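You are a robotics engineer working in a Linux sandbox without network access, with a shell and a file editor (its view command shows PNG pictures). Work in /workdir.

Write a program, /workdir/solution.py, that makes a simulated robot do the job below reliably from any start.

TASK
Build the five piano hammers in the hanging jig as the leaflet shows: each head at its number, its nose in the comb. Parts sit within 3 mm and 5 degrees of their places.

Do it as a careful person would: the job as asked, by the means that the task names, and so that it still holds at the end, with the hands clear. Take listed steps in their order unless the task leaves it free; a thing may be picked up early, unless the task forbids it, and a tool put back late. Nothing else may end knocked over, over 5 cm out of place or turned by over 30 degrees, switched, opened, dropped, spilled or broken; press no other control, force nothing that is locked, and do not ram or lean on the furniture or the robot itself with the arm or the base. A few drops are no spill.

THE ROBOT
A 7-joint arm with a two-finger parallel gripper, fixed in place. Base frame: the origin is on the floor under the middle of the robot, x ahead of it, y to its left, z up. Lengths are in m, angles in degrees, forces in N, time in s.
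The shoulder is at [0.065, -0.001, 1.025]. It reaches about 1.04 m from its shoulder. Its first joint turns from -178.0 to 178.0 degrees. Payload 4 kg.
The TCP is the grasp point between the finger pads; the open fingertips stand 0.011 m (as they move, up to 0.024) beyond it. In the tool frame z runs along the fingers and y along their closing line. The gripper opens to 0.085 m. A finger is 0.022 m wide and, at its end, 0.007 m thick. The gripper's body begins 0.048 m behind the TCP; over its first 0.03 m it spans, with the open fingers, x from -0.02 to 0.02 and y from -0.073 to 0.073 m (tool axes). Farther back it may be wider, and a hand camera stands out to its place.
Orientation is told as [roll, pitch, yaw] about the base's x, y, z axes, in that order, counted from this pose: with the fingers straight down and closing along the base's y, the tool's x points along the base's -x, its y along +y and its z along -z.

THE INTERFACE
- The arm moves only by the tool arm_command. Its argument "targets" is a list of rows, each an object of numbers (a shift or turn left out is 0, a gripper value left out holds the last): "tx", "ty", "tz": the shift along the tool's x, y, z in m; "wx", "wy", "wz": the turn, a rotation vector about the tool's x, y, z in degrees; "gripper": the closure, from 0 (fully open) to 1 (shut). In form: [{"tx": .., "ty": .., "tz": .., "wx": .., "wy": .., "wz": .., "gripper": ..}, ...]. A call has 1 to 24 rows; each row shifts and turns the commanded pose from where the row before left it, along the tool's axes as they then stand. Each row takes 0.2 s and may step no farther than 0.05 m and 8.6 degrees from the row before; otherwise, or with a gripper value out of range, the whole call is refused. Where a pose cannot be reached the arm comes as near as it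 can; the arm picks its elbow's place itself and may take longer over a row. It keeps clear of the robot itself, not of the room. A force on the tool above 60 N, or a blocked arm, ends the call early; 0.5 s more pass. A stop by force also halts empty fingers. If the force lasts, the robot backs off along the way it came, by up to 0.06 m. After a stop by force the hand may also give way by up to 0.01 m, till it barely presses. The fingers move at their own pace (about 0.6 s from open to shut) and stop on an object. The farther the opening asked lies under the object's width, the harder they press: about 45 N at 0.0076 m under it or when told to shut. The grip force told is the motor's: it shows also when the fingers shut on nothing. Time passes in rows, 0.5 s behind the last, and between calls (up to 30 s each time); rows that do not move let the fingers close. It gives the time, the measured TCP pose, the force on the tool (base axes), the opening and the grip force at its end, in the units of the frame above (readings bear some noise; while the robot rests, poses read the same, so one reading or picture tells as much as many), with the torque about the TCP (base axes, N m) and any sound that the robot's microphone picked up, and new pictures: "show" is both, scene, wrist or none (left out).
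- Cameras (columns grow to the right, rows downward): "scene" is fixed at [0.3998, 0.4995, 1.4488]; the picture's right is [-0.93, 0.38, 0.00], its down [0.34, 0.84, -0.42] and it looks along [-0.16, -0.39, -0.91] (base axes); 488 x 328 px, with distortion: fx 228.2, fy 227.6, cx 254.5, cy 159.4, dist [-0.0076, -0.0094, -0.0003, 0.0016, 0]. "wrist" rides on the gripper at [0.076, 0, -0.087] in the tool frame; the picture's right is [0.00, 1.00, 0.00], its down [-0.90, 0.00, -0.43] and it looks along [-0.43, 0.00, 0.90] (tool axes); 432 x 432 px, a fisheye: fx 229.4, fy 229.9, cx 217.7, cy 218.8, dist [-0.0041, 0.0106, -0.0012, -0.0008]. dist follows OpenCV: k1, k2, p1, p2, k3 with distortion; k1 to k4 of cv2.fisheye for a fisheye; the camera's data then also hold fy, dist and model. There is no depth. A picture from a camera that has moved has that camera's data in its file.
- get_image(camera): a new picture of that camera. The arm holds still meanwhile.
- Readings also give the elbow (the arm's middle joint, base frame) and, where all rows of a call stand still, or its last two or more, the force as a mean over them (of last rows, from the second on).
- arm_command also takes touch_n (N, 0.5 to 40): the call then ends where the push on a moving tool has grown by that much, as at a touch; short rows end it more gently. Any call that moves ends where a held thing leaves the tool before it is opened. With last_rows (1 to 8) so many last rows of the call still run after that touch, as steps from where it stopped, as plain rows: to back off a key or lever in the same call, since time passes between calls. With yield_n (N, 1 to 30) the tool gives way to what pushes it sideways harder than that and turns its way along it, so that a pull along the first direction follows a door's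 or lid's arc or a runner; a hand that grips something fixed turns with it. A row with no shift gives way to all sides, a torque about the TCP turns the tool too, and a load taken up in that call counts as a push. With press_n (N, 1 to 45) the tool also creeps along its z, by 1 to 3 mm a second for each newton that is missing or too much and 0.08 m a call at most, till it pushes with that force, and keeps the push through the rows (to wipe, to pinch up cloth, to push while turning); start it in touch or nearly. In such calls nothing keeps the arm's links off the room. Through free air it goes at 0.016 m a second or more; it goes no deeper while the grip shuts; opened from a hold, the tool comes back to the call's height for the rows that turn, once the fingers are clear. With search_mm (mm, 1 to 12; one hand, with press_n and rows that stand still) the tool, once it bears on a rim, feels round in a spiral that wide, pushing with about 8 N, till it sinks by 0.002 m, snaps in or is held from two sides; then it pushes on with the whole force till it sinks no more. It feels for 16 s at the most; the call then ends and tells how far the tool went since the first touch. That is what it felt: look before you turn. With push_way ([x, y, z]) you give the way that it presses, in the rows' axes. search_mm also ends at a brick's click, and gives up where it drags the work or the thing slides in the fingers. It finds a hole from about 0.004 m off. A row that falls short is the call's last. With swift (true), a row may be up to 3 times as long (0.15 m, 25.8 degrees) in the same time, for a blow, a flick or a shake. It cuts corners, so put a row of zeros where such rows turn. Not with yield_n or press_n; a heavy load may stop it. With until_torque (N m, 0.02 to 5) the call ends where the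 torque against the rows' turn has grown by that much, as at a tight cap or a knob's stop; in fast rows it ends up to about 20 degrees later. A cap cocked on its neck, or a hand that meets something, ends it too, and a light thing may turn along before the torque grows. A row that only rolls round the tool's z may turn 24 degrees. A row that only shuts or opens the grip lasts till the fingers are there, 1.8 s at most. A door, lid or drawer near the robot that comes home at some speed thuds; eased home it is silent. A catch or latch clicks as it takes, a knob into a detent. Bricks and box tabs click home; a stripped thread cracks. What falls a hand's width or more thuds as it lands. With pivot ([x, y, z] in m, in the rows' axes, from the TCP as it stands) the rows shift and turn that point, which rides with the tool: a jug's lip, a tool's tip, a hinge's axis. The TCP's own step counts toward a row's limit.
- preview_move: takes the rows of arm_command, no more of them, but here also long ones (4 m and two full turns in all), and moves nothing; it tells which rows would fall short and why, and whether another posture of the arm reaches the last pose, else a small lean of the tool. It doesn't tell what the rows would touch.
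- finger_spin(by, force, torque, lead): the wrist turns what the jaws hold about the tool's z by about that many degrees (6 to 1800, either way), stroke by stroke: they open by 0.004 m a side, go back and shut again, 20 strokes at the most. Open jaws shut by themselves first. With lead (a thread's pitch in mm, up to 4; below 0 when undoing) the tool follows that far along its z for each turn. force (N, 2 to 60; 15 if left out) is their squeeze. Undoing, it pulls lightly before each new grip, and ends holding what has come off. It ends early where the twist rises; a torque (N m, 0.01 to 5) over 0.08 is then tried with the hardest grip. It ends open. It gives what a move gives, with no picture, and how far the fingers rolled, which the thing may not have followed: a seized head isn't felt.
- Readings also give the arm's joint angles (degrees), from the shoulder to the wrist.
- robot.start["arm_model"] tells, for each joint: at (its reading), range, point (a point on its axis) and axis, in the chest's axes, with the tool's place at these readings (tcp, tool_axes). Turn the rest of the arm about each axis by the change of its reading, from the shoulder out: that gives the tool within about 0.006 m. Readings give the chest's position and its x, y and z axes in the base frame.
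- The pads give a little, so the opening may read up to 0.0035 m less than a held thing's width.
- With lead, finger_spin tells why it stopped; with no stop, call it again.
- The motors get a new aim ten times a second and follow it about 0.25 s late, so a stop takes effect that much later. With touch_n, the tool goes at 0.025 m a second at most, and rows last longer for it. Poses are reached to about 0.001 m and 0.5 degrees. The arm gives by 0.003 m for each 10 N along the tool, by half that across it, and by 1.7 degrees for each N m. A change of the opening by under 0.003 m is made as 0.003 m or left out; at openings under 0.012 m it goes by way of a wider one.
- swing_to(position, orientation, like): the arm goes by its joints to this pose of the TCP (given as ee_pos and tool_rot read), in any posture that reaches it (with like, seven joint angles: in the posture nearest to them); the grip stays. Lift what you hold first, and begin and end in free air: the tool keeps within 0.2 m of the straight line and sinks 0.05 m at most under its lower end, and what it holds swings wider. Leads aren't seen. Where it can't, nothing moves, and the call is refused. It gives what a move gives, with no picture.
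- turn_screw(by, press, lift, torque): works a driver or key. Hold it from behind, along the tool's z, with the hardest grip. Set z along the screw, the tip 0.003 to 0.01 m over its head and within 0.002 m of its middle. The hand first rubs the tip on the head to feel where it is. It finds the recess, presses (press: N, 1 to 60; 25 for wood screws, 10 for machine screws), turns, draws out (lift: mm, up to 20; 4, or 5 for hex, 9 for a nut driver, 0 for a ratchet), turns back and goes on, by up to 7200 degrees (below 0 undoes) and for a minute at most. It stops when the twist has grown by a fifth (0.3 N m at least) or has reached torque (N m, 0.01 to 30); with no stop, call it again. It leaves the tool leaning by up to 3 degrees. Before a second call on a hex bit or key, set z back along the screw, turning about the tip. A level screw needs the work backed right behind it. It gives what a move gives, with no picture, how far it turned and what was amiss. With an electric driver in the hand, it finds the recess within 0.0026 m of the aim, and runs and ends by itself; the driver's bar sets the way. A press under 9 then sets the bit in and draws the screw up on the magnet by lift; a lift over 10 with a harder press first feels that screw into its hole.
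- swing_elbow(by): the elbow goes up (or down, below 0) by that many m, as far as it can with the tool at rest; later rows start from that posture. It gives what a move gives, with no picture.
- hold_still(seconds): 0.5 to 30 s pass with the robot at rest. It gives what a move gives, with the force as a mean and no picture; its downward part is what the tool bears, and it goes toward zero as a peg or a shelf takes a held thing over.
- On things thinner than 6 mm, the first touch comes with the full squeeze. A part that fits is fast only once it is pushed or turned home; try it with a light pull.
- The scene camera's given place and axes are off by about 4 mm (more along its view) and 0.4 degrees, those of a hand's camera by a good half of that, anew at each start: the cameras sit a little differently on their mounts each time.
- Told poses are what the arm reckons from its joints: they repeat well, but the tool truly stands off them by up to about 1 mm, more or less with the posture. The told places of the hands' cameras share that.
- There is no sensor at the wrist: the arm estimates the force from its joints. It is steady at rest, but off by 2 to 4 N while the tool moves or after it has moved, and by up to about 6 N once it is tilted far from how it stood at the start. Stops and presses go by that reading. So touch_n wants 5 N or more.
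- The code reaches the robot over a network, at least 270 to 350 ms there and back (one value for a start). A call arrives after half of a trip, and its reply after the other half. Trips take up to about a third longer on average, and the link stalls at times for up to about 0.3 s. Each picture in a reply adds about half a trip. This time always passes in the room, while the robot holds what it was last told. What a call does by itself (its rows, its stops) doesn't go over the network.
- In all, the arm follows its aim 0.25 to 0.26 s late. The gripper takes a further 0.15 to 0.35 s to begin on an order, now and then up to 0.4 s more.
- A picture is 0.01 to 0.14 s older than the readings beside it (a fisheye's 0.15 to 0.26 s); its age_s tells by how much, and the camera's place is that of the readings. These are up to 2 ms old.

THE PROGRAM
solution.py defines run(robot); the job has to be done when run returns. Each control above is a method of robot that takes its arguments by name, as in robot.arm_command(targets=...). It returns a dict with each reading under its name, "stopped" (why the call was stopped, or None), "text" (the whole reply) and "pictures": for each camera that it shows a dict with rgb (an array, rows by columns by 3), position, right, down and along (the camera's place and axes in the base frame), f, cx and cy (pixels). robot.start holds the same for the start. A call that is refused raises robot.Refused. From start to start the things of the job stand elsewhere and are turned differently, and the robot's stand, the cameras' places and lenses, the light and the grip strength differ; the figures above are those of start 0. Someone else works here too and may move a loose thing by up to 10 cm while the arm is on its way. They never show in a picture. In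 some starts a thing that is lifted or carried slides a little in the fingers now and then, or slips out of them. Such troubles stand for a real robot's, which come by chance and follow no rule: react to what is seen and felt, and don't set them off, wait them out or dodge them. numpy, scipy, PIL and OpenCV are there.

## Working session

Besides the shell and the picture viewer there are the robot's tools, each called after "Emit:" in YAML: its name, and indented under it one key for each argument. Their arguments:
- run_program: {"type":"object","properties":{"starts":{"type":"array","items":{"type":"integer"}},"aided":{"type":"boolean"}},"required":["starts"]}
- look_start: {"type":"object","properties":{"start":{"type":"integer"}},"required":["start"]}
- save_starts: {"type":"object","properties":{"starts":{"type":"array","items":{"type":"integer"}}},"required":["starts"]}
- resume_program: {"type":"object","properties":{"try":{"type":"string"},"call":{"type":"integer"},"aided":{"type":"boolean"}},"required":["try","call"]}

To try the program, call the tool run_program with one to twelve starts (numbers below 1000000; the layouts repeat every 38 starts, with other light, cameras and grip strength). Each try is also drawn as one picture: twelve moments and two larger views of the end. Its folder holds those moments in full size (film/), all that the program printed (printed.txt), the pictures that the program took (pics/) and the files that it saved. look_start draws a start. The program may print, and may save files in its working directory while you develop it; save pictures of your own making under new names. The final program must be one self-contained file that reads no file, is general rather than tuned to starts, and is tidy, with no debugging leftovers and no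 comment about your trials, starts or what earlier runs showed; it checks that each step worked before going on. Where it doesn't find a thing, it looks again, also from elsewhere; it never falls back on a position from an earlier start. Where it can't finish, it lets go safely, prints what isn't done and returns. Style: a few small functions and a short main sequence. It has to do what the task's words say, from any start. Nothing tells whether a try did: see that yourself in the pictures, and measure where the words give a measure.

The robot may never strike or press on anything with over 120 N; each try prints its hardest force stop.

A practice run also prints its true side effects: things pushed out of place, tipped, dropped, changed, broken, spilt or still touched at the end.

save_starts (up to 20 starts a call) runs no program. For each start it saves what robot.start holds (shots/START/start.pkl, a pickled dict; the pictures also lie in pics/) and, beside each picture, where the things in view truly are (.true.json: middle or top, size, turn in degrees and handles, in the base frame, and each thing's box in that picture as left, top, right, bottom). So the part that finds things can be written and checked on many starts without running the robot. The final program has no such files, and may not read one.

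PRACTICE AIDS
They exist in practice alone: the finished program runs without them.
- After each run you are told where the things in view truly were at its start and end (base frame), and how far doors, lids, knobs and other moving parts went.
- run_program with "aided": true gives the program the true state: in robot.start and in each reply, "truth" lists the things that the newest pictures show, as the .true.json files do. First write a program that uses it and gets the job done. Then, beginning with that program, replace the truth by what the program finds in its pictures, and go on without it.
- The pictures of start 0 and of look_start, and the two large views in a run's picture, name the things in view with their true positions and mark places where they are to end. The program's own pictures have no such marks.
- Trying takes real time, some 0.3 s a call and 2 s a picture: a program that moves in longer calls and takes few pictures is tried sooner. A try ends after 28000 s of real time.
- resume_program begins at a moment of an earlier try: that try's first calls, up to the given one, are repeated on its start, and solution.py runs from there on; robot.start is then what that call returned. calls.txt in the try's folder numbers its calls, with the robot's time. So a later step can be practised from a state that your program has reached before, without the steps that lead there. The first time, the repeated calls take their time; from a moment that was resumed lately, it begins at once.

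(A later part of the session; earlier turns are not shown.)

View /workdir/v/a.png

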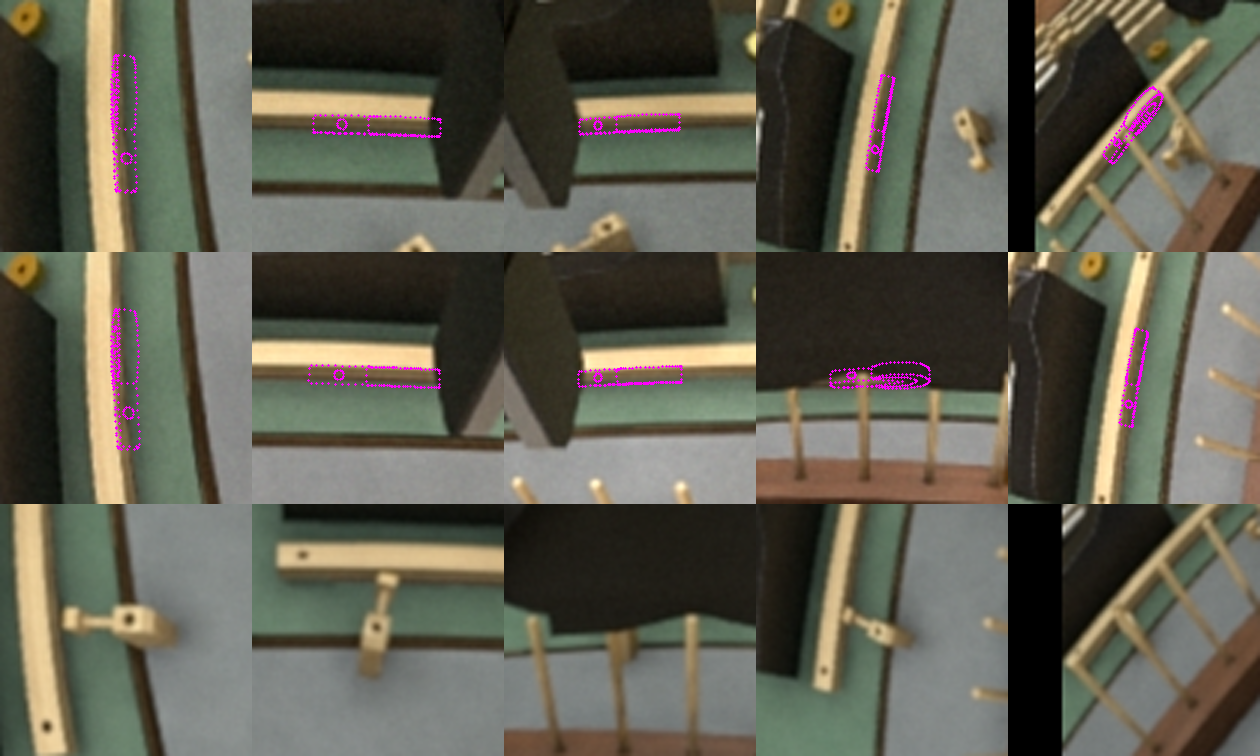

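```bash
cd /workdir; wc -l src/*; cat src/p1* src/p2*
```

```text
  200 src/p1_geometry.py
   96 src/p2_models.py
  383 src/p3_vision.py
  164 src/p4_arm.py
  223 src/p5_plan.py
  251 src/p6_bench.py
  279 src/p7_job.py
 1596 total
"""Build five piano hammers in the hanging jig: butts, then shanks, then heads.

Things are modelled as convex prisms and found in the wrist camera's pictures by
their colours and edges. Lengths are in mm and angles in degrees; a pose is a
4 x 4 matrix, in the base frame unless said otherwise.
"""
from collections import Counter
from contextlib import suppress
from copy import copy
from dataclasses import dataclass, replace
from functools import cached_property, lru_cache
from itertools import takewhile

import cv2
import numpy as np
from numpy.linalg import inv, norm
from scipy.spatial import KDTree
from scipy.spatial.transform import Rotation

# ---------------------------------------------------------------- poses

UP = np.array([0.0, 0.0, 1.0])
TABLE_HEIGHT = 740.0
rng = np.random.default_rng(0)


def frame(place, axes):
    place = np.asarray(place, float)
    T = np.zeros(np.broadcast_shapes(place.shape[:-1], axes.shape[:-2]) + (4, 4))
    T[..., :3, :3], T[..., :3, 3], T[..., 3, 3] = axes, place, 1
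    return T


def pose(x=0, y=0, z=0, roll=0, pitch=0, yaw=0):
    return frame([x, y, z], Rotation.from_euler("xyz", [roll, pitch, yaw], degrees=True).as_matrix())


def twist(step):
    """The pose for a shift and a rotation vector, six numbers in all."""
    step = np.asarray(step, float)
    turn = Rotation.from_rotvec(step[..., 3:].reshape(-1, 3), degrees=True).as_matrix()
    return frame(step[..., :3], turn.reshape(step.shape[:-1] + (3, 3)))


def difference(A, B):
    """The shift and rotation vector from pose A to pose B, in A's axes."""
    D = inv(A) @ B
    return np.r_[D[:3, 3], Rotation.from_matrix(D[:3, :3]).as_rotvec(degrees=True)]


def turned(T, vectors):
    return vectors @ np.swapaxes(T[..., :3, :3], -1, -2)


def placed(T, points):
    return turned(T, points) + T[..., None, :3, 3]


def shifted(T, shift):
    return frame(T[..., :3, 3] + shift, T[..., :3, :3])


def unit(vectors):
    return vectors / np.maximum(norm(vectors, axis=-1, keepdims=True), 1e-9)


def tilt(T):
    return np.degrees(np.arccos(np.clip(T[..., 2, 2], -1, 1)))


def heading(T): return np.degrees(np.arctan2(T[1, 0], T[0, 0]))  #DEV
def lattice(*ranges):
    return np.stack(np.meshgrid(*ranges, indexing="ij"), -1).reshape(-1, len(ranges))


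def middles(length, step):
    """The middles of equal pieces no longer than step, as fractions of the length."""
    count = max(1, int(np.ceil(length / step)))
    return (np.arange(count) + 0.5) / count


# ---------------------------------------------------------------- solids

class Prism:
    """A convex outline drawn out along one axis."""

    def __init__(self, material, axis, span, outline):
        outline = np.array(outline, float)
        self.material = material
        self.low, self.high = (np.insert(outline, axis, end, 1) for end in sorted(span))
        self.corners = np.vstack([self.low, self.high])
        self.axis = np.eye(3)[axis]
        self.sides = np.roll(self.low, -1, 0) - self.low
        walls = unit(np.cross(self.sides, self.axis))
        self.walls = walls * np.sign(walls[0] @ (self.low[0] - self.low.mean(0)))
        self.normals = np.vstack([self.walls, -self.axis, self.axis])
        self.offsets = (self.corners @ self.normals.T).max(0)

    def gap(self, points):
        """How far the points lie outside (inside: below zero)."""
        return (self.normals @ points.T - self.offsets[:, None]).max(0)

    def entry(self, eye, rays):
        """How far rays from an eye, given in its axes, go before they meet the prism."""
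        sides = self.offsets - self.normals @ eye[:3, 3] + 1e-9
        nearness = (self.normals @ eye[:3, :3] / sides[:, None]).astype(rays.dtype) @ rays.T
        near, far = nearness[sides < 0].min(0, initial=1), nearness[sides > 0].max(0, initial=0)
        return np.where(near > far, 1 / np.maximum(near, 1e-6), np.inf)

    def faces(self, step):
        """Patches of the surface: place, normal, area and material."""
        rise = self.high[0] - self.low[0]
        for start, side, wall in zip(self.low, self.sides, self.walls):
            cells = lattice(middles(norm(side), step), middles(norm(rise), step))
            for a, b in cells:
                yield *(start + a * side + b * rise), *wall, norm(side) * norm(rise) / len(cells), self.material
        first, size = self.low.min(0), np.ptp(self.low, axis=0)
        cells = first + size * lattice(*(middles(length, step) for length in size))
        cells = cells[self.gap(cells) < 1e-6]
        area = norm(np.cross(self.low - first, self.sides).sum(0)) / 2 / len(cells)
        for cell in cells:
            yield *cell, *-self.axis, area, self.material
            yield *(cell + rise), *self.axis, area, self.material

    def edges(self, step):
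        """Points on the edges: place, direction and the normals of the two faces."""
        for i, (low, high, side, wall) in enumerate(zip(self.low, self.high, self.sides, self.walls)):
            for start, run, other in ((low, side, -self.axis), (high, side, self.axis),
                                      (low, high - low, self.walls[i - 1])):
                for part in middles(norm(run), step) if norm(run) > 0.5 else ():
                    yield start + part * run, unit(run), wall, other


def box(material, x, y, z):
    return Prism(material, 2, z, [(x[0], y[0]), (x[1], y[0]), (x[1], y[1]), (x[0], y[1])])


def oval(middle, a, b, count=12):
    angle = np.linspace(0, 2 * np.pi, count, endpoint=False)
    return np.c_[middle[0] + a * np.cos(angle), middle[1] + b * np.sin(angle)]


def rod(material, axis, span, middle, radius):
    return Prism(material, axis, span, oval(middle, radius, radius))


def mirrored(half):
    """An outline that is the same on both sides of its first axis."""
    return list(half) + [(a, -b) for a, b in half[::-1] if b]


class Shape:
    """A rigid body of prisms, sampled at the given step and looked for by the materials that mark it."""

    def __init__(self, name, step, prisms, marks=(), least_colour=0.4, least_edges=0.62):
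        self.name, self.step, self.prisms = name, step, prisms
        self.marks, self.least_colour, self.least_edges = marks, least_colour, least_edges
        self.corners = np.vstack([prism.corners for prism in prisms])
        self.middle = (self.corners.min(0) + self.corners.max(0)) / 2

    def gap(self, points):
        return np.min([prism.gap(points) for prism in self.prisms], 0)

    def entry(self, eye, rays):
        return np.min([prism.entry(eye, rays) for prism in self.prisms], 0)

    @cached_property
    def faces(self):
        rows = np.array([row for prism in self.prisms for row in prism.faces(self.step)])
        return rows[self.gap(rows[:, :3] + 0.02 * rows[:, 3:6]) > 0].astype(np.float32)

    @cached_property
    def edges(self):
        rows = np.array([row for prism in self.prisms for row in prism.edges(self.step)])
        return rows[self.gap(rows[:, 0]) > -0.02]

    @cached_property
    def cloud(self):
        """Points all over the surface, a few mm apart."""
        points = np.vstack([self.corners, self.edges[:, 0], self.faces[:, :3]])
        return points[np.unique(np.rint(points / 3), axis=0, return_index=True)[1]]


@dataclass(eq=False)
class Thing:
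    shape: Shape
    pose: np.ndarray
    disorder: int = 2  # 0 once it has been stood up on a free spot, 1 once it has been laid on one

    @property
    def middle(self):
        return placed(self.pose, self.shape.middle[None])[0]

    def at(self, T):
        return replace(self, pose=T)

    def gap(self, points):
        return self.shape.gap(placed(inv(self.pose), points))


# ---------------------------------------------------------------- the things

TABLE, WOOD, WALNUT, WHITE, BRASS, DARK, RED, GREEN, BLUE, YELLOW, PURPLE, ANY_COLOUR = range(12)
NUMBERS = (1, 22, 44, 66, 88)
POCKETS = (84, 42, 0, -42, -84)


def jig_shape():
    """Origin on the table under the middle pocket, x toward the comb, y toward number 1."""
    prisms = [box(WOOD, (-50, 94.5), (-130, 130), (0, 12)),
              box(WALNUT, (-20, 20), (-110, 110), (11, 28)),
              box(WOOD, (62.5, 84.5), (-110, 110), (138, 162))]
    prisms += [box(WOOD, (62.5, 84.5), (95.5 * side, 110 * side), (11, 139)) for side in (-1, 1)]
    tooth = np.array([(50, 9.3), (50.5, 12), (63, 9.3), (63, 6.6)])
    for y in POCKETS:
        prisms += [box(DARK, (-12, 12), (y - 7, y + 7), (27, 28.1)),
                   box(WHITE, (-42, -27), (y - 13.4, y + 13.4), (11, 12.1))]
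        prisms += [Prism(BRASS, 2, (138, 162), tooth * (1, side) + (0, y)) for side in (-1, 1)]
    return Shape("jig", 10, prisms, [WALNUT, WOOD], 0.55, 0.5)


def head_shape(number, colour, height):
    """Origin in the bore at half height, x toward the nose, z toward the label."""
    arc = np.radians(np.linspace(0, 150, 11))
    felt = list(zip(36.2 + 23.5 * np.cos(arc), (height / 2 - 0.2) * np.sin(arc)))
    underfelt = list(zip(31.6 + 18.4 * np.cos(arc), (3.4 + 0.215 * height) * np.sin(arc)))
    return Shape(f"head {number}", 4, [
        Prism(WHITE, 1, (-5.2, 5.2), mirrored(felt)),
        Prism(colour, 1, (-5.25, 5.25), mirrored(underfelt)),
        Prism(WALNUT, 1, (-5.3, 5.3), mirrored([(-17.5, 4), (-11.7, 7), (19.3, 7), (40.6, 0)])),
        box(WHITE, (-10.1, 6.3), (-5.2, 5.2), (6, 7.3)),
        box(colour, (8.4, 15.3), (-5.2, 5.2), (6, 7.3)),
        rod(DARK, 2, (-7.1, -6), (0, 0), 3)], [colour, WHITE, WALNUT], 0.25)


JIG = jig_shape()
HEADS = [head_shape(number, RED + k, height) for k, (number, height) in enumerate(zip(NUMBERS, (40, 34, 28, 22, 17)))]
# A butt's origin is in its foot under the bore; its catcher points along -x.
BUTT = Shape("butt", 4, [
    Prism(WOOD, 1, (-6, 6), [(-11, 0), (11, 0), (11, 31.5), (7, 36), (-7, 36), (-11, 31.5)]),
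    Prism(WOOD, 1, (-5, 5), [(-10, 13), (-14.7, 17), (-14.7, 22.5), (-10, 26)]),
    rod(WOOD, 0, (-30, -10), (0, 29), 2.1),
    box(WOOD, (-37, -29), (-5, 5), (22, 36)),
    rod(DARK, 2, (35, 36.1), (0, 0), 2.9)], [WOOD])
SHANK = Shape("shank", 6, [rod(WOOD, 2, (0, 115), (0, 0), 2.85)], [WOOD], 0.15)
BLOCK = Shape("shank block", 8, [box(WALNUT, (-20, 20), (-100, 100), (0, 28))], [WALNUT])
PEGS = [(-20.3, y) for y in range(-88, 89, 44)]
BOARD = Shape("peg board", 10, [box(WOOD, (-50, 50), (-110, 110), (0, 14)),
                                *(rod(WOOD, 2, (13, 32), peg, 5.7) for peg in PEGS),
                                *(rod(WOOD, 2, (31, 42), peg, 2.4) for peg in PEGS)], [WOOD], 0.4, 0.35)
LEAFLET = Shape("leaflet", 20, [Prism(WHITE, 1, (-210, 210), [(-96.5, 0), (96.5, 0), (0, 265)])], [WHITE], -0.2, 0.35)
PARTS = [BUTT, SHANK, *HEADS]


def lowest(shape, poses):
    """How high above the table the shape is at these poses."""
    return (poses[..., 2, :3] @ shape.corners.T).min(-1) + poses[..., 2, 3] - TABLE_HEIGHT


def stances(shape):
    """The ways in which a thing can rest on the table."""
    if shape is SHANK:
        return [pose(pitch=90), pose(pitch=-90)]
    if shape is BUTT:
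        return [np.eye(4), pose(roll=90), pose(roll=-90), pose(pitch=90), pose(pitch=-40), pose(roll=180)]
    if shape in HEADS:
        slope = np.degrees(np.arctan((shape.corners[:, 2].max() - 7) / 48))
        return [pose(pitch=-slope), pose(roll=90), pose(roll=-90), pose(roll=180, pitch=-slope)]
    return [np.eye(4)]


def fingertip(opening):
    """How far the fingertips stand beyond the TCP."""
    return np.sqrt(57.5 ** 2 - (opening / 2 - 5.7) ** 2) - 33


@lru_cache
def hand_shape(opening):
    """The gripper with its camera and the wrist, in the tool frame."""
    inner, tip = opening / 2, fingertip(opening)
    knuckle = (63 + opening / 8.5, -58 - opening / 4)
    prisms = [box(DARK, (-20, 20), (-30, 30), (-80, -58)),
              rod(DARK, 2, (-350, -72), (0, 0), 39),
              box(DARK, (-55, -30), (-25, 25), (-122, -84)),
              box(DARK, (62, 96), (-15, 15), (-118, -85)),
              box(DARK, (30, 78), (-46, 46), (-165, -118))]
    pad = [(inner, tip), (inner + 7.5, tip), (inner + 7.5, tip - 40), (inner, tip - 40)]
    back = [(inner + 7, tip - 16), (inner + 17, tip - 40), (inner + 7, tip - 40)]
    link = [(inner + 1, tip - 39), (inner + 14, tip - 39), (inner + 14, tip - 51), (20, -82), (6, -78)]
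    crank = [(inner + 7, tip - 40), (inner + 18, tip - 37), (inner + 33, tip - 48), knuckle, (knuckle[0], -96), (15, -80)]
    for side in (-1, 1):
        for width, outline in ((11, pad), (9, back), (20, link), (13, crank)):
            prisms.append(Prism(DARK, 0, (-width, width), np.multiply(outline, (side, 1))))
    return Shape("hand", 10, prisms)
```

```bash
cd /workdir; cat src/p3* src/p4*
```

```text
# ---------------------------------------------------------------- seeing

# Each material's colour relative to the table's, and how much its hue and its brightness vary.
PALETTE = np.array([
    (1.00, 1.00, 1.00, 0.03, 0.28), (1.42, 1.17, 0.83, 0.08, 0.35), (0.85, 0.59, 0.43, 0.09, 0.40),
    (1.57, 1.49, 1.35, 0.05, 0.35), (0.85, 0.57, 0.18, 0.20, 0.45), (0.36, 0.31, 0.25, 0.15, 0.45),
    (1.30, 0.36, 0.37, 0.13, 0.35), (0.43, 0.82, 0.50, 0.13, 0.40), (0.40, 0.50, 0.90, 0.14, 0.40),
    (1.55, 1.12, 0.35, 0.16, 0.40), (0.92, 0.50, 1.00, 0.13, 0.40)], np.float32)
ODD_COLOUR = 0.018  # the likelihood of a colour that fits no material
SURE = 45  # the difference in colour marks that settles what a pixel shows
# How far a fit may shift and turn a thing.
FLAT = np.array([5, 5, 0.01, 0.01, 0.01, 5])
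FREE = np.array([5.0, 5, 5, 5, 5, 5])
IN_HOLE = np.array([2, 2, 0.1, 1, 1, 0.01])


@lru_cache
def fisheye(size, focal, centre, distortion):
    """Each pixel's direction in the camera's axes, and the lens as a polynomial in the half angle's tangent."""
    offset = (lattice(*map(np.arange, size))[:, ::-1] - centre) / focal
    angle = radius = norm(offset, axis=1)
    for _ in range(5):
        angle = radius / (1 + np.polyval([*distortion[::-1], 0], angle ** 2))
    rays, tangent = np.c_[unit(offset) * np.sin(angle)[:, None], np.cos(angle)], np.tan(angle / 2)
    some = (angle > 0.01) & (angle < 1.1)
    return rays.reshape(*size, 3).astype(np.float32), np.polyfit(tangent[some] ** 2, radius[some] / tangent[some], 3).tolist()


class View:
    """A wrist picture with the camera's pose and the hand as it stood."""

    def __init__(self, picture, mount, hand):
        axes = np.transpose([picture["right"], picture["down"], picture["along"]])
        self.told = frame(np.multiply(picture["position"], 1000), Rotation.from_matrix(axes).as_matrix())
        self.pose, self.hand = self.told @ mount, hand
        self.focal, self.centre = (float(picture["f"]), float(picture["fy"])), (float(picture["cx"]), float(picture["cy"]))
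        self.image = cv2.GaussianBlur(picture["rgb"].astype(np.float32), (0, 0), 0.6)
        self.size = self.image.shape[:2]
        self.rays, self.stretch = fisheye(self.size, self.focal, self.centre, tuple(map(float, picture["dist"][:4])))
        self.sink = -self.rays @ self.pose[2, :3].astype(np.float32)  # how steeply each pixel looks down

    def lens(self, x, y, z):
        """The columns, rows and distances of points given in the camera's frame."""
        distance = np.sqrt(x * x + y * y + z * z)
        inverse = 1 / (distance + z + 1e-3)
        square, (a, b, c, d) = np.minimum((distance - z) * inverse, 0.7), self.stretch
        scale = inverse * (d + square * (c + square * (b + square * a)))
        return x * scale * self.focal[0] + self.centre[0], y * scale * self.focal[1] + self.centre[1], distance

    def project_at(self, poses, points):
        """The columns, rows and distances of a thing's points for each of its poses, and the camera's place in its frame."""
        local = (inv(self.pose) @ poses).astype(np.float32)
        x, y, z = (local[:, axis, :3] @ points.T.astype(np.float32) + local[:, axis, 3:] for axis in range(3))
        return *self.lens(x, y, z), -(local[:, :3, 3:] * local[:, :3, :3]).sum(1)

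    def project(self, points):
        return np.stack(self.lens(*placed(inv(self.pose), points).T)[:2], -1)

    def index(self, columns, rows):
        """The numbers of the pixels nearest to these places."""
        height, width = self.size
        return (rows.clip(0, height - 1) + 0.5).astype(np.int32) * width + (columns.clip(0, width - 1) + 0.5).astype(np.int32)

    def table_tone(self):
        """The colour of the grey that fills most of the view below."""
        pixels = self.image[(self.sink > 0.7) & (self.image[..., 1] > 70)][::3]
        hues, tone = np.log((pixels + 8) / (pixels[:, 1:2] + 8)), np.float32([137, 140, 138])
        for window in (0.16, 0.07, 0.04):
            grey = (abs(hues - np.log((tone + 8) / (tone[1] + 8))) < window).all(1)
            tone = np.median(pixels[grey], 0) if grey.sum() > 170 else tone
        return tone

    @cached_property
    def colours(self):
        """Marks for how well each material suits each pixel's colour: 15 times the log likelihood."""
        channels = np.moveaxis(self.image, -1, 0).copy()
        seen, burnt, tone = np.log(channels + 8), channels > 247, self.table_tone()
        maps = []
        for *colour, hue, light in PALETTE:
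            ratio = seen - np.log(tone * colour + 8)[:, None, None]
            shade = np.where(burnt.any(0), ratio.max(0), ratio.mean(0))
            miss = (((ratio - shade) * ~burnt) ** 2).sum(0)
            likeness = np.exp(-np.minimum(miss / hue ** 2 + (shade / light) ** 2, 40) / 2) * (0.1 / hue) ** 2
            maps.append((15 * np.log(likeness + ODD_COLOUR)).astype(np.int8))
        return np.array(maps + [np.max(maps, 0)])

    @cached_property
    def grain(self):
        """The edges in the picture as complex numbers: up to 1 in size, at twice the angle of the way across."""
        light = np.log(self.image + 8)
        slope = cv2.Sobel(light, -1, 1, 0) + 1j * cv2.Sobel(light, -1, 0, 1)
        grain = (slope ** 2).sum(2) / ((abs(slope) ** 2).sum(2) + 0.25)
        return cv2.GaussianBlur(grain.real, (0, 0), 1) + 1j * cv2.GaussianBlur(grain.imag, (0, 0), 1)


def in_relief(edges, eyes):
    """Which edge points lie on the outline or on a sharp corner, as seen from the eyes."""
    one, other = (eyes @ edges[:, side].T > (edges[:, 0] * edges[:, side]).sum(1) for side in (2, 3))
    return (one != other) | (one & ((edges[:, 2] * edges[:, 3]).sum(1) < 0.8))


class Sight:
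    """A view set against the things already known, to look for one more in it."""

    def __init__(self, view, known):
        self.view = view
        self.depth = np.float32(view.pose[2, 3] - TABLE_HEIGHT) / np.maximum(view.sink, 0.05)
        self.depth[view.rays[..., 2] < 0.53] = 0
        self.depth[:2] = self.depth[-2:] = self.depth[:, :2] = self.depth[:, -2:] = 0
        self.material = np.full(view.size, TABLE, np.uint8)
        for thing in [view.hand, *known]:
            self.paint(thing)

    def paint(self, thing):
        """Enter a thing in the distance and the material expected at each pixel."""
        view, camera = self.view, inv(thing.pose) @ self.view.pose
        for prism in thing.shape.prisms:
            if thing is view.hand and prism.corners[:, 2].max() < -80:
                continue
            lines = np.divmod(view.index(*view.lens(*placed(inv(camera), prism.corners).T)[:2]), view.size[1])
            rim = 2 + np.ptp(lines, axis=1).max() // 5
            window = tuple(slice(max(line.min() - rim, 0), line.max() + rim) for line in lines)
            depth = self.depth[window]
            reach = prism.entry(camera, view.rays[window].reshape(-1, 3)).reshape(depth.shape)
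            self.material[window][reach < depth] = ANY_COLOUR if thing.shape is LEAFLET else prism.material
            np.minimum(depth, reach, out=depth)
        vars(self).pop("gains", None)

    @cached_property
    def gains(self):
        """How much better each material explains each pixel than the known things do."""
        colours = self.view.colours
        return (colours - np.take_along_axis(colours, self.material[None], 0)).clip(-SURE, SURE)

    def locate(self, points):
        """The numbers of the pixels that show the points, and whether nothing known hides them."""
        columns, rows, distance = self.view.lens(*placed(inv(self.view.pose), points).T.astype(np.float32))
        where = self.view.index(columns, rows)
        return where, distance < self.depth.take(where) + 4

    def votes(self, spots, shape):
        """How well the picture shows the shape's first mark at the spots and the others close by; and which it sees."""
        gains = [cv2.blur(np.maximum(self.gains[mark] / np.float32(SURE), -0.3), (3, 3)) for mark in shape.marks]
        if shape in PARTS:
            _, patches, sizes, _ = cv2.connectedComponentsWithStats(np.uint8(gains[0] > 0.5))
            lengths = sizes[:, 2:4].max(1) * (self.view.pose[2, 3] - TABLE_HEIGHT - 30) / self.view.focal[0]
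            too_long = lengths > 1.4 * norm(np.ptp(shape.faces[shape.faces[:, 7] == shape.marks[0], :3], axis=0))
            gains[0][cv2.dilate(np.uint8(too_long[patches] & (patches > 0)), np.ones((5, 5))) > 0] = -0.3
        if len(gains) > 1:
            gains = [cv2.dilate(gain, np.ones((size, size))) for gain, size in zip(gains, (5, 21, 41))]
        where, visible = self.locate(spots)
        return np.min(gains, 0).take(where), visible

    def colour_match(self, faces, poses):
        """For each pose: the evidence, from -1 to 1, summed over the visible faces; and their area in pixels."""
        view, points, normals = self.view, faces[:, :3], faces[:, 3:6]
        columns, rows, distance, eyes = view.project_at(poses, points)
        where, facing = view.index(columns, rows), eyes @ normals.T - (points * normals).sum(1)
        area = np.maximum(facing, 0) * (distance < self.depth.take(where) + 4) / (distance * distance * distance)
        gain = self.gains.take(where + faces[:, 7].astype(np.int32) * self.depth.size)
        return np.array([(gain * area) @ faces[:, 6] / SURE, area @ faces[:, 6]]) * view.focal[0] ** 2

    def grain_match(self, edges, poses):
        """For each pose: how well the picture's edges run along these, summed over the pixels that 1 mm of each takes."""
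        columns, rows, distance, eyes = self.view.project_at(poses, edges[:, 0])
        ahead = self.view.project_at(poses, edges[:, 0] + edges[:, 1])
        where, along = self.view.index(columns, rows), ahead[0] - columns - 1j * (ahead[1] - rows)
        agreement = -(self.view.grain.take(where) * along * along).real / (abs(along) + 1e-6) - 0.15 * abs(along)
        return (agreement * (in_relief(edges, eyes) & (distance < self.depth.take(where) + 4))).sum(1)

    def outline(self, thing):
        """The thing's visible edge points (in its own frame), their pixels and the directions across them."""
        edges, view = thing.shape.edges, self.view
        eye = (inv(thing.pose) @ view.pose)[:3, 3]
        edges = edges[in_relief(edges, eye)]
        rays = edges[:, 0] + 0.1 * (edges[:, 2] + edges[:, 3]) - eye
        pixels = view.project(placed(thing.pose, edges[:, 0]))
        along = view.project(placed(thing.pose, edges[:, 0] + edges[:, 1])) - pixels
        distance = norm(rays, axis=1)
        clear = (thing.shape.entry(frame(eye, np.eye(3)), unit(rays)) > distance - 0.05) & (norm(along, axis=1) > 0.2)
        nearby = pixels[:, None] + [(0, 0), (1, 1), (1, -1), (-1, 1), (-1, -1)]
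        clear &= distance < self.depth.take(view.index(*nearby.T)).min(0) + 8
        return edges[clear, 0], pixels[clear], unit(along[clear])[:, ::-1] * (1, -1)

    def edge_match(self, thing, reach):
        """For each visible edge point: the nearest edge in the picture, within reach pixels, and its weight."""
        points, pixels, across = self.outline(thing)
        if not len(points):
            return points, pixels, across, np.zeros(0)
        offsets = np.arange(-reach - 0.75, reach + 0.8, 0.25)
        profile = 0
        for aside in (-1, 0, 1):
            spots = (pixels + aside * across[:, ::-1] * (1, -1))[:, None] + across[:, None] * offsets[:, None]
            profile = profile + cv2.remap(self.view.image, spots.astype(np.float32), None, cv2.INTER_CUBIC) / 3
        slope = np.sqrt((profile[:, 4:] - profile[:, :-4]) ** 2 @ np.ones(3, np.float32))
        before, peak, after, offsets = slope[:, :-2], slope[:, 1:-1], slope[:, 2:], offsets[3:-3]
        merit = np.where((peak >= before) & (peak > after), np.sqrt(peak) * np.exp(-0.85 * (offsets / reach) ** 2), 0)
        best = np.arange(len(points)), merit.argmax(1)
        offset = offsets[best[1]] + (before - after)[best] / np.minimum((before - 2 * peak + after)[best], -1e-6) / 8
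        weight = np.minimum(peak[best] / 30, 1) * (merit[best] > 0) * (peak[best] > 6)
        return points, pixels + across * np.where(weight > 0, offset, 0)[:, None], across, weight


def least_squares(misses, start, leeway, scale):
    """A robust Gauss-Newton step for values that lie within about leeway of zero."""
    first = misses(start)
    slopes = np.transpose([(misses(start + step) - first) / 0.01 for step in np.eye(len(start)) * 0.01])
    change = np.zeros(len(start))
    for _ in range(6):
        weighted = slopes.T * 2 / (1 + ((first + slopes @ change) / scale) ** 2)
        change = -np.linalg.solve(weighted @ slopes + np.diag(leeway ** -2.0), weighted @ first + start / leeway ** 2)
    return start + change


def fit_edges(thing, sights, leeway, reaches=(3, 2, 1.5, 1.5), pivot=None):
    """The thing, shifted and turned about the pivot (or its origin) so that its edges lie on the pictures'.
    Six more leeways also correct the views' camera."""
    leeway, values = np.array(leeway, float), np.zeros(len(leeway))
    pivot = pose(*thing.pose[:3, 3]) if pivot is None else pivot
    cameras, own = [sight.view.pose for sight in sights], inv(pivot) @ thing.pose

    def misses(values):
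        T, mount, out = pivot @ twist(values[:6]) @ own, twist(values[6:]) if len(values) > 6 else np.eye(4), [[]]
        for sight, camera, (points, pixels, across, weight) in zip(sights, cameras, matches):
            sight.view.pose = camera @ mount
            out.append(((sight.view.project(placed(T, points)) - pixels) * across).sum(1) * weight)
        return np.concatenate(out)

    for reach in reaches:
        matches = [sight.edge_match(thing, reach) for sight in sights]
        values = least_squares(misses, values, leeway, 0.25 * reach)
        misses(values)
        thing = thing.at(pivot @ twist(values[:6]) @ own)
    return thing


def edge_support(thing, sights):
    """The share of the thing's visible edge points that lie on an edge in the pictures."""
    hits = []
    for sight in sights:
        points, pixels, _, weight = sight.edge_match(thing, 2)
        hits += list((weight > 0.3) & (norm(sight.view.project(placed(thing.pose, points)) - pixels, axis=1) < 0.8))
    return sum(hits) / (len(hits) + 5)


def colour_match(faces, poses, sights):
    return sum((sight.colour_match(faces, poses) for sight in sights), np.zeros((2, len(poses))))


def colour_support(thing, sights):
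    gain, area = colour_match(thing.shape.faces, thing.pose[None], sights)[:, 0]
    return gain / (area + 20)


def fit_roughly(shape, poses, sights, spread, keep=8, axes=np.eye(3)):
    """Improve the best of the poses by ever smaller random steps along and about the axes, judged by colours and edges."""
    faces, edges = rng.permutation(shape.faces)[:450 if shape in PARTS else 250], rng.permutation(shape.edges)[:200]
    weight = 5 * shape.step * len(faces) / len(shape.faces) * len(shape.edges) / len(edges)

    def merit(poses):
< truncated lines 261-264 >
...dges, poses) for sight in sights if shape in PARTS)
        return gain + weight * grain - 0.03 * np.maximum(-12 - lowest(shape, poses), 0) * area

    merits = merit(poses)
    for done in np.linspace(0, 1, 12):
        poses = poses[np.argsort(-merits)[:max(2, round(keep * (1 - done)))], None]
        steps = rng.normal(size=(len(poses), 24, 6)) * spread * 0.15 ** done * rng.random((len(poses), 24, 1))
        steps[:, 0] = 0
        pivots = frame(placed(poses, shape.middle[None])[..., 0, :], axes)
        young = pivots @ twist(steps) @ inv(pivots) @ poses
        merits = merit(young.reshape(-1, 4, 4)).reshape(len(poses), -1)
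        poses, merits = young[np.arange(len(poses)), merits.argmax(1)], merits.max(1)
    return Thing(shape, poses[merits.argmax()])


def head_colour(thing, sights):
    """Which of the five colours a head's band and underfelt show."""
    faces = thing.shape.faces[thing.shape.faces[:, 7] >= RED]
    gains = []
    for colour in range(RED, PURPLE + 1):
        faces[:, 7] = colour
        gains.append(colour_match(faces, thing.pose[None], sights)[0, 0])
    return RED + np.argmax(gains)


def borne_out(thing, sights):
    """Whether the pictures show the thing where it is said to be."""
    colour, edges = colour_support(thing, sights), edge_support(thing, sights)
    note("   fit", thing.shape.name, thing.middle.round(), "tilt %.0f colour %.2f edges %.2f views %d" % (tilt(thing.pose), colour, edges, len(sights)))  #DEV
    if thing.shape in HEADS and head_colour(thing, sights) != thing.shape.marks[0]:
        return False
    return colour > thing.shape.least_colour and edges > thing.shape.least_edges


def still_there(thing, sights):
    """Whether the pictures leave it possible that a known thing is where it was."""
    if sum(len(sight.outline(thing)[0]) for sight in sights) < 25:
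        return True
    note("   still?", thing.shape.name, len(sights), "%.2f" % edge_support(fit_edges(thing, sights, FLAT / 4, (2, 1.5)), sights))  #DEV
    return edge_support(fit_edges(thing, sights, FLAT / 4, (2, 1.5)), sights) > (0.25 if len(sights) == 1 else 0.4)


def nearest(sights, point, count=4):
    """The closest of the sights that show what is just over the point."""
    sights = [sight for sight in sights if sight.locate(point[None] + 15 * UP)[1][0]]
    return sorted(sights, key=lambda sight: norm(sight.view.pose[:3, 3] - point))[:count]


def leeway_of(part):
    """How a part can have been misjudged, by the way it stands."""
    if part.shape is SHANK and tilt(part.pose) < 5:
        return IN_HOLE
    on_a_face = any(way[2, :3] @ part.pose[2, :3] > 0.9999 for way in stances(part.shape))
    return FLAT if on_a_face and abs(lowest(part.shape, part.pose)) < 0.1 else FREE / 2


def refit(part, sights):
    """The part as it best suits the pictures close to its pose; a head may prove to be the other way up."""
    part = fit_edges(part, sights, leeway_of(part), (5, 3, 2, 1.5, 1.5))
    if part.shape in HEADS:
        return max(part, part.at(part.pose @ pose(roll=180)), key=lambda head: colour_support(head, sights))
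    return part


def guesses(shape, spots, ways):
    """Poses that put some of the shape's first mark at the spots: on the table in one of the ways, or else anyhow."""
    axes = Rotation.from_quat(rng.normal(size=(len(spots), 4)) * ((0, 0, 1, 1) if ways else 1)).as_matrix()
    axes = axes @ rng.choice(ways or [np.eye(4)], len(spots))[:, :3, :3]
    own = rng.choice(shape.faces[shape.faces[:, 7] == shape.marks[0], :3], len(spots))
    poses = frame(spots + rng.normal(size=spots.shape) * 4 - (axes @ own[..., None])[..., 0], axes)
    return shifted(poses, -np.outer(lowest(shape, poses), UP)) if ways else poses


def fit_part(shape, spot, sights):
    """The best fit of the shape at the spot: upright, else lying on the table, else any way up."""
    best, support = None, 0
    for ways, count in ((stances(shape)[:1], 400), (stances(shape)[1:], 1000), *[((), 1500)] * 6):
        poses = guesses(shape, np.tile(spot, (count, 1)), ways)
        part = refit(fit_roughly(shape, poses, sights, (5, 5, 0, 0, 0, 15) if ways else (5, 5, 5, 17, 17, 17)), sights)
        if not best or edge_support(part, sights) > support + 0.03:
            best, support = part, edge_support(part, sights)
        if support > 0.75 or not ways and (support < 0.35 or colour_support(best, sights) < shape.least_colour):
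            break
    return best


def poll(shape, sights, spots):
    """How well the views agree that the shape's colours are at each spot."""
    gain, visible = np.swapaxes([sight.votes(spots, shape) for sight in sights], 0, 1)
    return (gain * visible).sum(0) / (visible.sum(0) + 1)


def find_fixture(shape, sights, spots):
    """A large thing that stands on the table, or None."""
    chances = np.maximum(poll(shape, sights, spots), 0.001).astype(float) ** 2
    spread, fits = np.array([np.ptp(shape.corners) / 12] * 2 + [0, 0, 0, 12]), []
    while len(fits) < 4 and not any(edge_support(fit, sights) > 0.65 for fit in fits):
        poses = guesses(shape, rng.choice(spots, 3000, p=chances / chances.sum()), stances(shape))
        fit = fit_edges(fit_roughly(shape, poses, sights, spread, keep=20), sights, FLAT, (14, 10, 7, 5, 3, 2, 2))
        fits += [fit, fit.at(fit.pose @ pose(yaw=180))] if shape is BOARD else [fit]
    best = max(fits, key=lambda fit: edge_support(fit, sights) + colour_support(fit, sights) / 2)
    return best if borne_out(best, sights) else None


def find_parts(shape, sights, spots, doubts):
    """Yields parts of the shape from the spots where most views show its colours; poor fits join the doubts."""
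    votes, tried = poll(shape, sights, spots), np.zeros(len(spots), bool)
    for _ in range(12):
        best = np.where(tried, -1, votes).argmax()
        if votes[best] < 0.04:
            return
        tried |= norm(spots[:, :2] - spots[best, :2], axis=1) < 14
        near = nearest(sights, spots[best], 5)
        if borne_out(part := fit_part(shape, spots[best], near), near):
            yield part
            votes = poll(shape, sights, spots)
        else:
            doubts.append((edge_support(part, near) + colour_support(part, near) / 4, part))


# ---------------------------------------------------------------- the arm

FINGERS_DOWN = pose(pitch=180)
FULL_OPENING = 85


class Setback(Exception):
    """A step did not go as planned."""


class Linkage:
    """The arm's seven joints, as the robot describes them; angles are in radians here."""

    SPARE = np.radians([20, 10, 20, 8, 25, 10, 35])
    CENTRING = np.array([0, 0, 1, 0, 0.5, 0, 0])

    def __init__(self, start):
        model = start["arm_model"]
        chest = frame(np.multiply(start["chest position"], 1000), np.transpose(start["chest axes"]))
        tool_axes = Rotation.from_matrix(np.transpose(model["tool_axes"])).as_matrix()
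        self.tool = chest @ frame(np.multiply(model["tcp"], 1000), tool_axes)
        self.points = placed(chest, np.multiply(model["point"], 1000))
        self.axes = unit(turned(chest, np.array(model["axis"])))
        self.crosses = np.cross(np.eye(3), self.axes[:, None])
        self.angles = np.radians(model["at"])
        self.low, self.high = np.radians(model["range"]).T
        shoulder, elbow, wrist = self.points[1::2]
        self.base = self.points[0] * (1, 1, 0)
        self.shoulder = self.base + shoulder * UP
        self.span = 0.96 * (norm(elbow - shoulder) + norm(wrist - elbow))
        self.hand_length = norm(self.tool[:3, 3] - wrist)

    def within_reach(self, tools):
        """The tool poses, drawn in toward the robot as far as the arm's length asks."""
        wrists = tools[..., :3, 3] - self.hand_length * tools[..., :3, 2] - self.shoulder
        outward = wrists * (1, 1, 0)
        excess = norm(outward, axis=-1) - np.sqrt(np.maximum(self.span ** 2 - wrists[..., 2] ** 2, 0))
        return shifted(tools, -np.maximum(excess, 0)[..., None] * unit(outward))

    def forward(self, angles):
        """For each row of angles: the tool's pose, and each joint's place and axis."""
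        change = (angles - self.angles).T[..., None, None]
        crosses = self.crosses[:, None]
        turns = np.eye(3) + np.sin(change) * crosses + (1 - np.cos(change)) * (crosses @ crosses)
        turn, shift, points, axes = np.tile(np.eye(3), (len(angles), 1, 1)), 0, [], []
        for point, axis, own_turn in zip(self.points, self.axes, turns):
            points.append(turn @ point + shift)
            axes.append(turn @ axis)
            turn = turn @ own_turn
            shift = points[-1] - turn @ point
        return frame(shift, turn) @ self.tool, np.stack(points, 1), np.stack(axes, 1)

    def solve(self, tools, angles):
        """From the given angles on: angles that reach the tool poses, and the strain (huge if out of reach)."""
        for _ in range(35):
            now, points, axes = self.forward(angles)
            turn = Rotation.from_matrix(tools[:, :3, :3] @ now[:, :3, :3].swapaxes(1, 2)).as_rotvec()
            miss = np.c_[0.4 * (tools - now)[:, :3, 3], 100 * turn]
            slopes = np.concatenate([0.4 * np.cross(axes, now[:, None, :3, 3] - points), 100 * axes], 2)
            beyond = angles - np.clip(angles, self.low + self.SPARE, self.high - self.SPARE)
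            stiffness = (beyond != 0) * (1.5 / self.SPARE) ** 2
            strain = ((angles * self.CENTRING) ** 2 + stiffness * beyond ** 2).sum(1) + 10 * (miss ** 2).sum(1)
            normal = slopes @ slopes.swapaxes(1, 2) + (self.CENTRING ** 2 + stiffness + 1)[:, None] * np.eye(7)
            pull = slopes @ miss[..., None] - (angles * self.CENTRING ** 2 + stiffness * beyond)[..., None]
            step = np.linalg.solve(normal, pull)[..., 0]
            angles = np.clip(angles + step / np.maximum(1, abs(step).max(1, keepdims=True) / 0.4), self.low, self.high)
        return angles, strain

    def postures(self, tools, present=None):
        """The easiest angles for each tool pose and their strain; angles near the present ones are preferred."""
        x, y, _ = (tools[:, :3, 3] - self.base).T
        seeds = np.radians([[[0, 30, 0, 95, 0, 60, roll]] for roll in (100, -100)]) + np.outer(np.arctan2(y, x), np.eye(7)[0])
        angles, strain = self.solve(np.tile(tools, (2, 1, 1)), seeds.reshape(-1, 7))
        effort = strain if present is None else strain + 0.2 * abs(angles - present).max(1)
        best = effort.reshape(2, -1).argmin(0) * len(tools) + np.arange(len(tools))
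        return angles[best], strain[best]


class Arm:
    """The robot's controls, with a watch on what the fingers hold."""

    def __init__(self, robot):
        self.robot, self.reading, self.linkage = robot, robot.start, Linkage(robot.start)
        self.mount = np.eye(4)  # the wrist camera's true pose in its told frame
        self.load = None  # the thing in the fingers, in the tool frame

    @property
    def pose(self):
        return pose(*np.multiply(self.reading["ee_pos"], 1000), *self.reading["tool_rot"]) @ FINGERS_DOWN

    @property
    def angles(self):
        return np.radians(self.reading["joint angles"])

    @property
    def opening(self):
        return int(np.clip(round(self.reading["grip_width"] * 1000), 0, FULL_OPENING))

    def order(self, control, **arguments):
        """Give one order; tells whether it ran to its end."""
        self.reading = control(**arguments)
        if self.reading["stopped"]: note("  stopped:", self.reading["stopped"])  #DEV
        if self.load and self.opening < 2:
            self.load, lost = None, self.load
            raise Setback(f"the {lost.shape.name} slipped out of the fingers")
        return not self.reading["stopped"]

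    def line(self, goal, step=40, **options):
        """Move straight by what lies between the measured pose and the goal; tells whether nothing stopped it."""
        start = self.pose
        shift, turn = (goal - start)[:3, 3], difference(start, goal)[3:]
        parts = np.linspace(0, 1, int(max(norm(shift) / step, norm(turn) / 8)) + 2)
        poses = shifted(start @ twist(np.outer(parts, [0, 0, 0, *turn])), np.outer(parts, shift))
        steps = [difference(*pair) / (1000, 1000, 1000, 1, 1, 1) for pair in zip(poses, poses[1:])]
        rows = [dict(zip(("tx", "ty", "tz", "wx", "wy", "wz"), step.tolist())) for step in steps]
        rows += [{}] * (2 if "show" in options else 1)
        return all(self.order(self.robot.arm_command, targets=rows[first:first + 24], **options)
                   for first in range(0, len(rows), 24))

    def move(self, goal, **options):
        """Move straight to the goal and make sure that the tool got there."""
        for _ in range(3):
            if not self.line(goal, **options):
                raise Setback(f"the hand was stopped ({self.reading['stopped']})")
            if norm(difference(self.pose, goal)) < 2.5:
                return
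            note("  off", difference(self.pose, goal).round(1), self.reading["joint angles"])  #DEV
        raise Setback("a pose could not be reached")

    def swing(self, tools, angles):
        """Go by the joints to the last of the tool poses; straight through them all if the robot finds no such way."""
        orientation = Rotation.from_matrix((tools[-1] @ inv(FINGERS_DOWN))[:3, :3]).as_euler("xyz", degrees=True)
        try:
            if not self.order(self.robot.swing_to, position=(tools[-1, :3, 3] / 1000).tolist(),
                              orientation=orientation.tolist(), like=np.degrees(angles).tolist()):
                raise Setback(f"the arm was stopped ({self.reading['stopped']})")
        except self.robot.Refused:
            note("  swing refused", np.degrees(angles).round(), self.reading["joint angles"])  #DEV
            for tool in tools:
                self.move(tool)

    def press(self, travel, give):
        """Push down in short steps until the tool stays behind by give, then take the load off; tells how far it went."""
        top, pushed, behind = self.pose[2, 3], 0, 0
        while behind < give and pushed < travel + 4 + give:
            step = 1 if behind > give - 1.8 else 2
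            self.line(shifted(self.pose, -step * UP))
            pushed += step
            behind = pushed - (top - self.pose[2, 3])
            note("   press", pushed, "behind %.1f" % behind, self.pose[:2, 3].round(1), self.reading["wrist_force"], self.reading.get("sound", ""))  #DEV
        sunk = top - self.pose[2, 3]
        self.line(shifted(self.pose, max(behind - 0.5, 0) * UP))
        return sunk

    def grip(self, opening):
        self.load = None
        self.order(self.robot.arm_command, targets=[{"gripper": 1 - opening / FULL_OPENING}, {}, {}])

    def look(self, goal, **options):
        """Move to the goal and take a picture there."""
        self.move(goal, show="wrist", **options)
        return View(self.reading["pictures"]["wrist"], self.mount, Thing(hand_shape(self.opening), self.pose))
```

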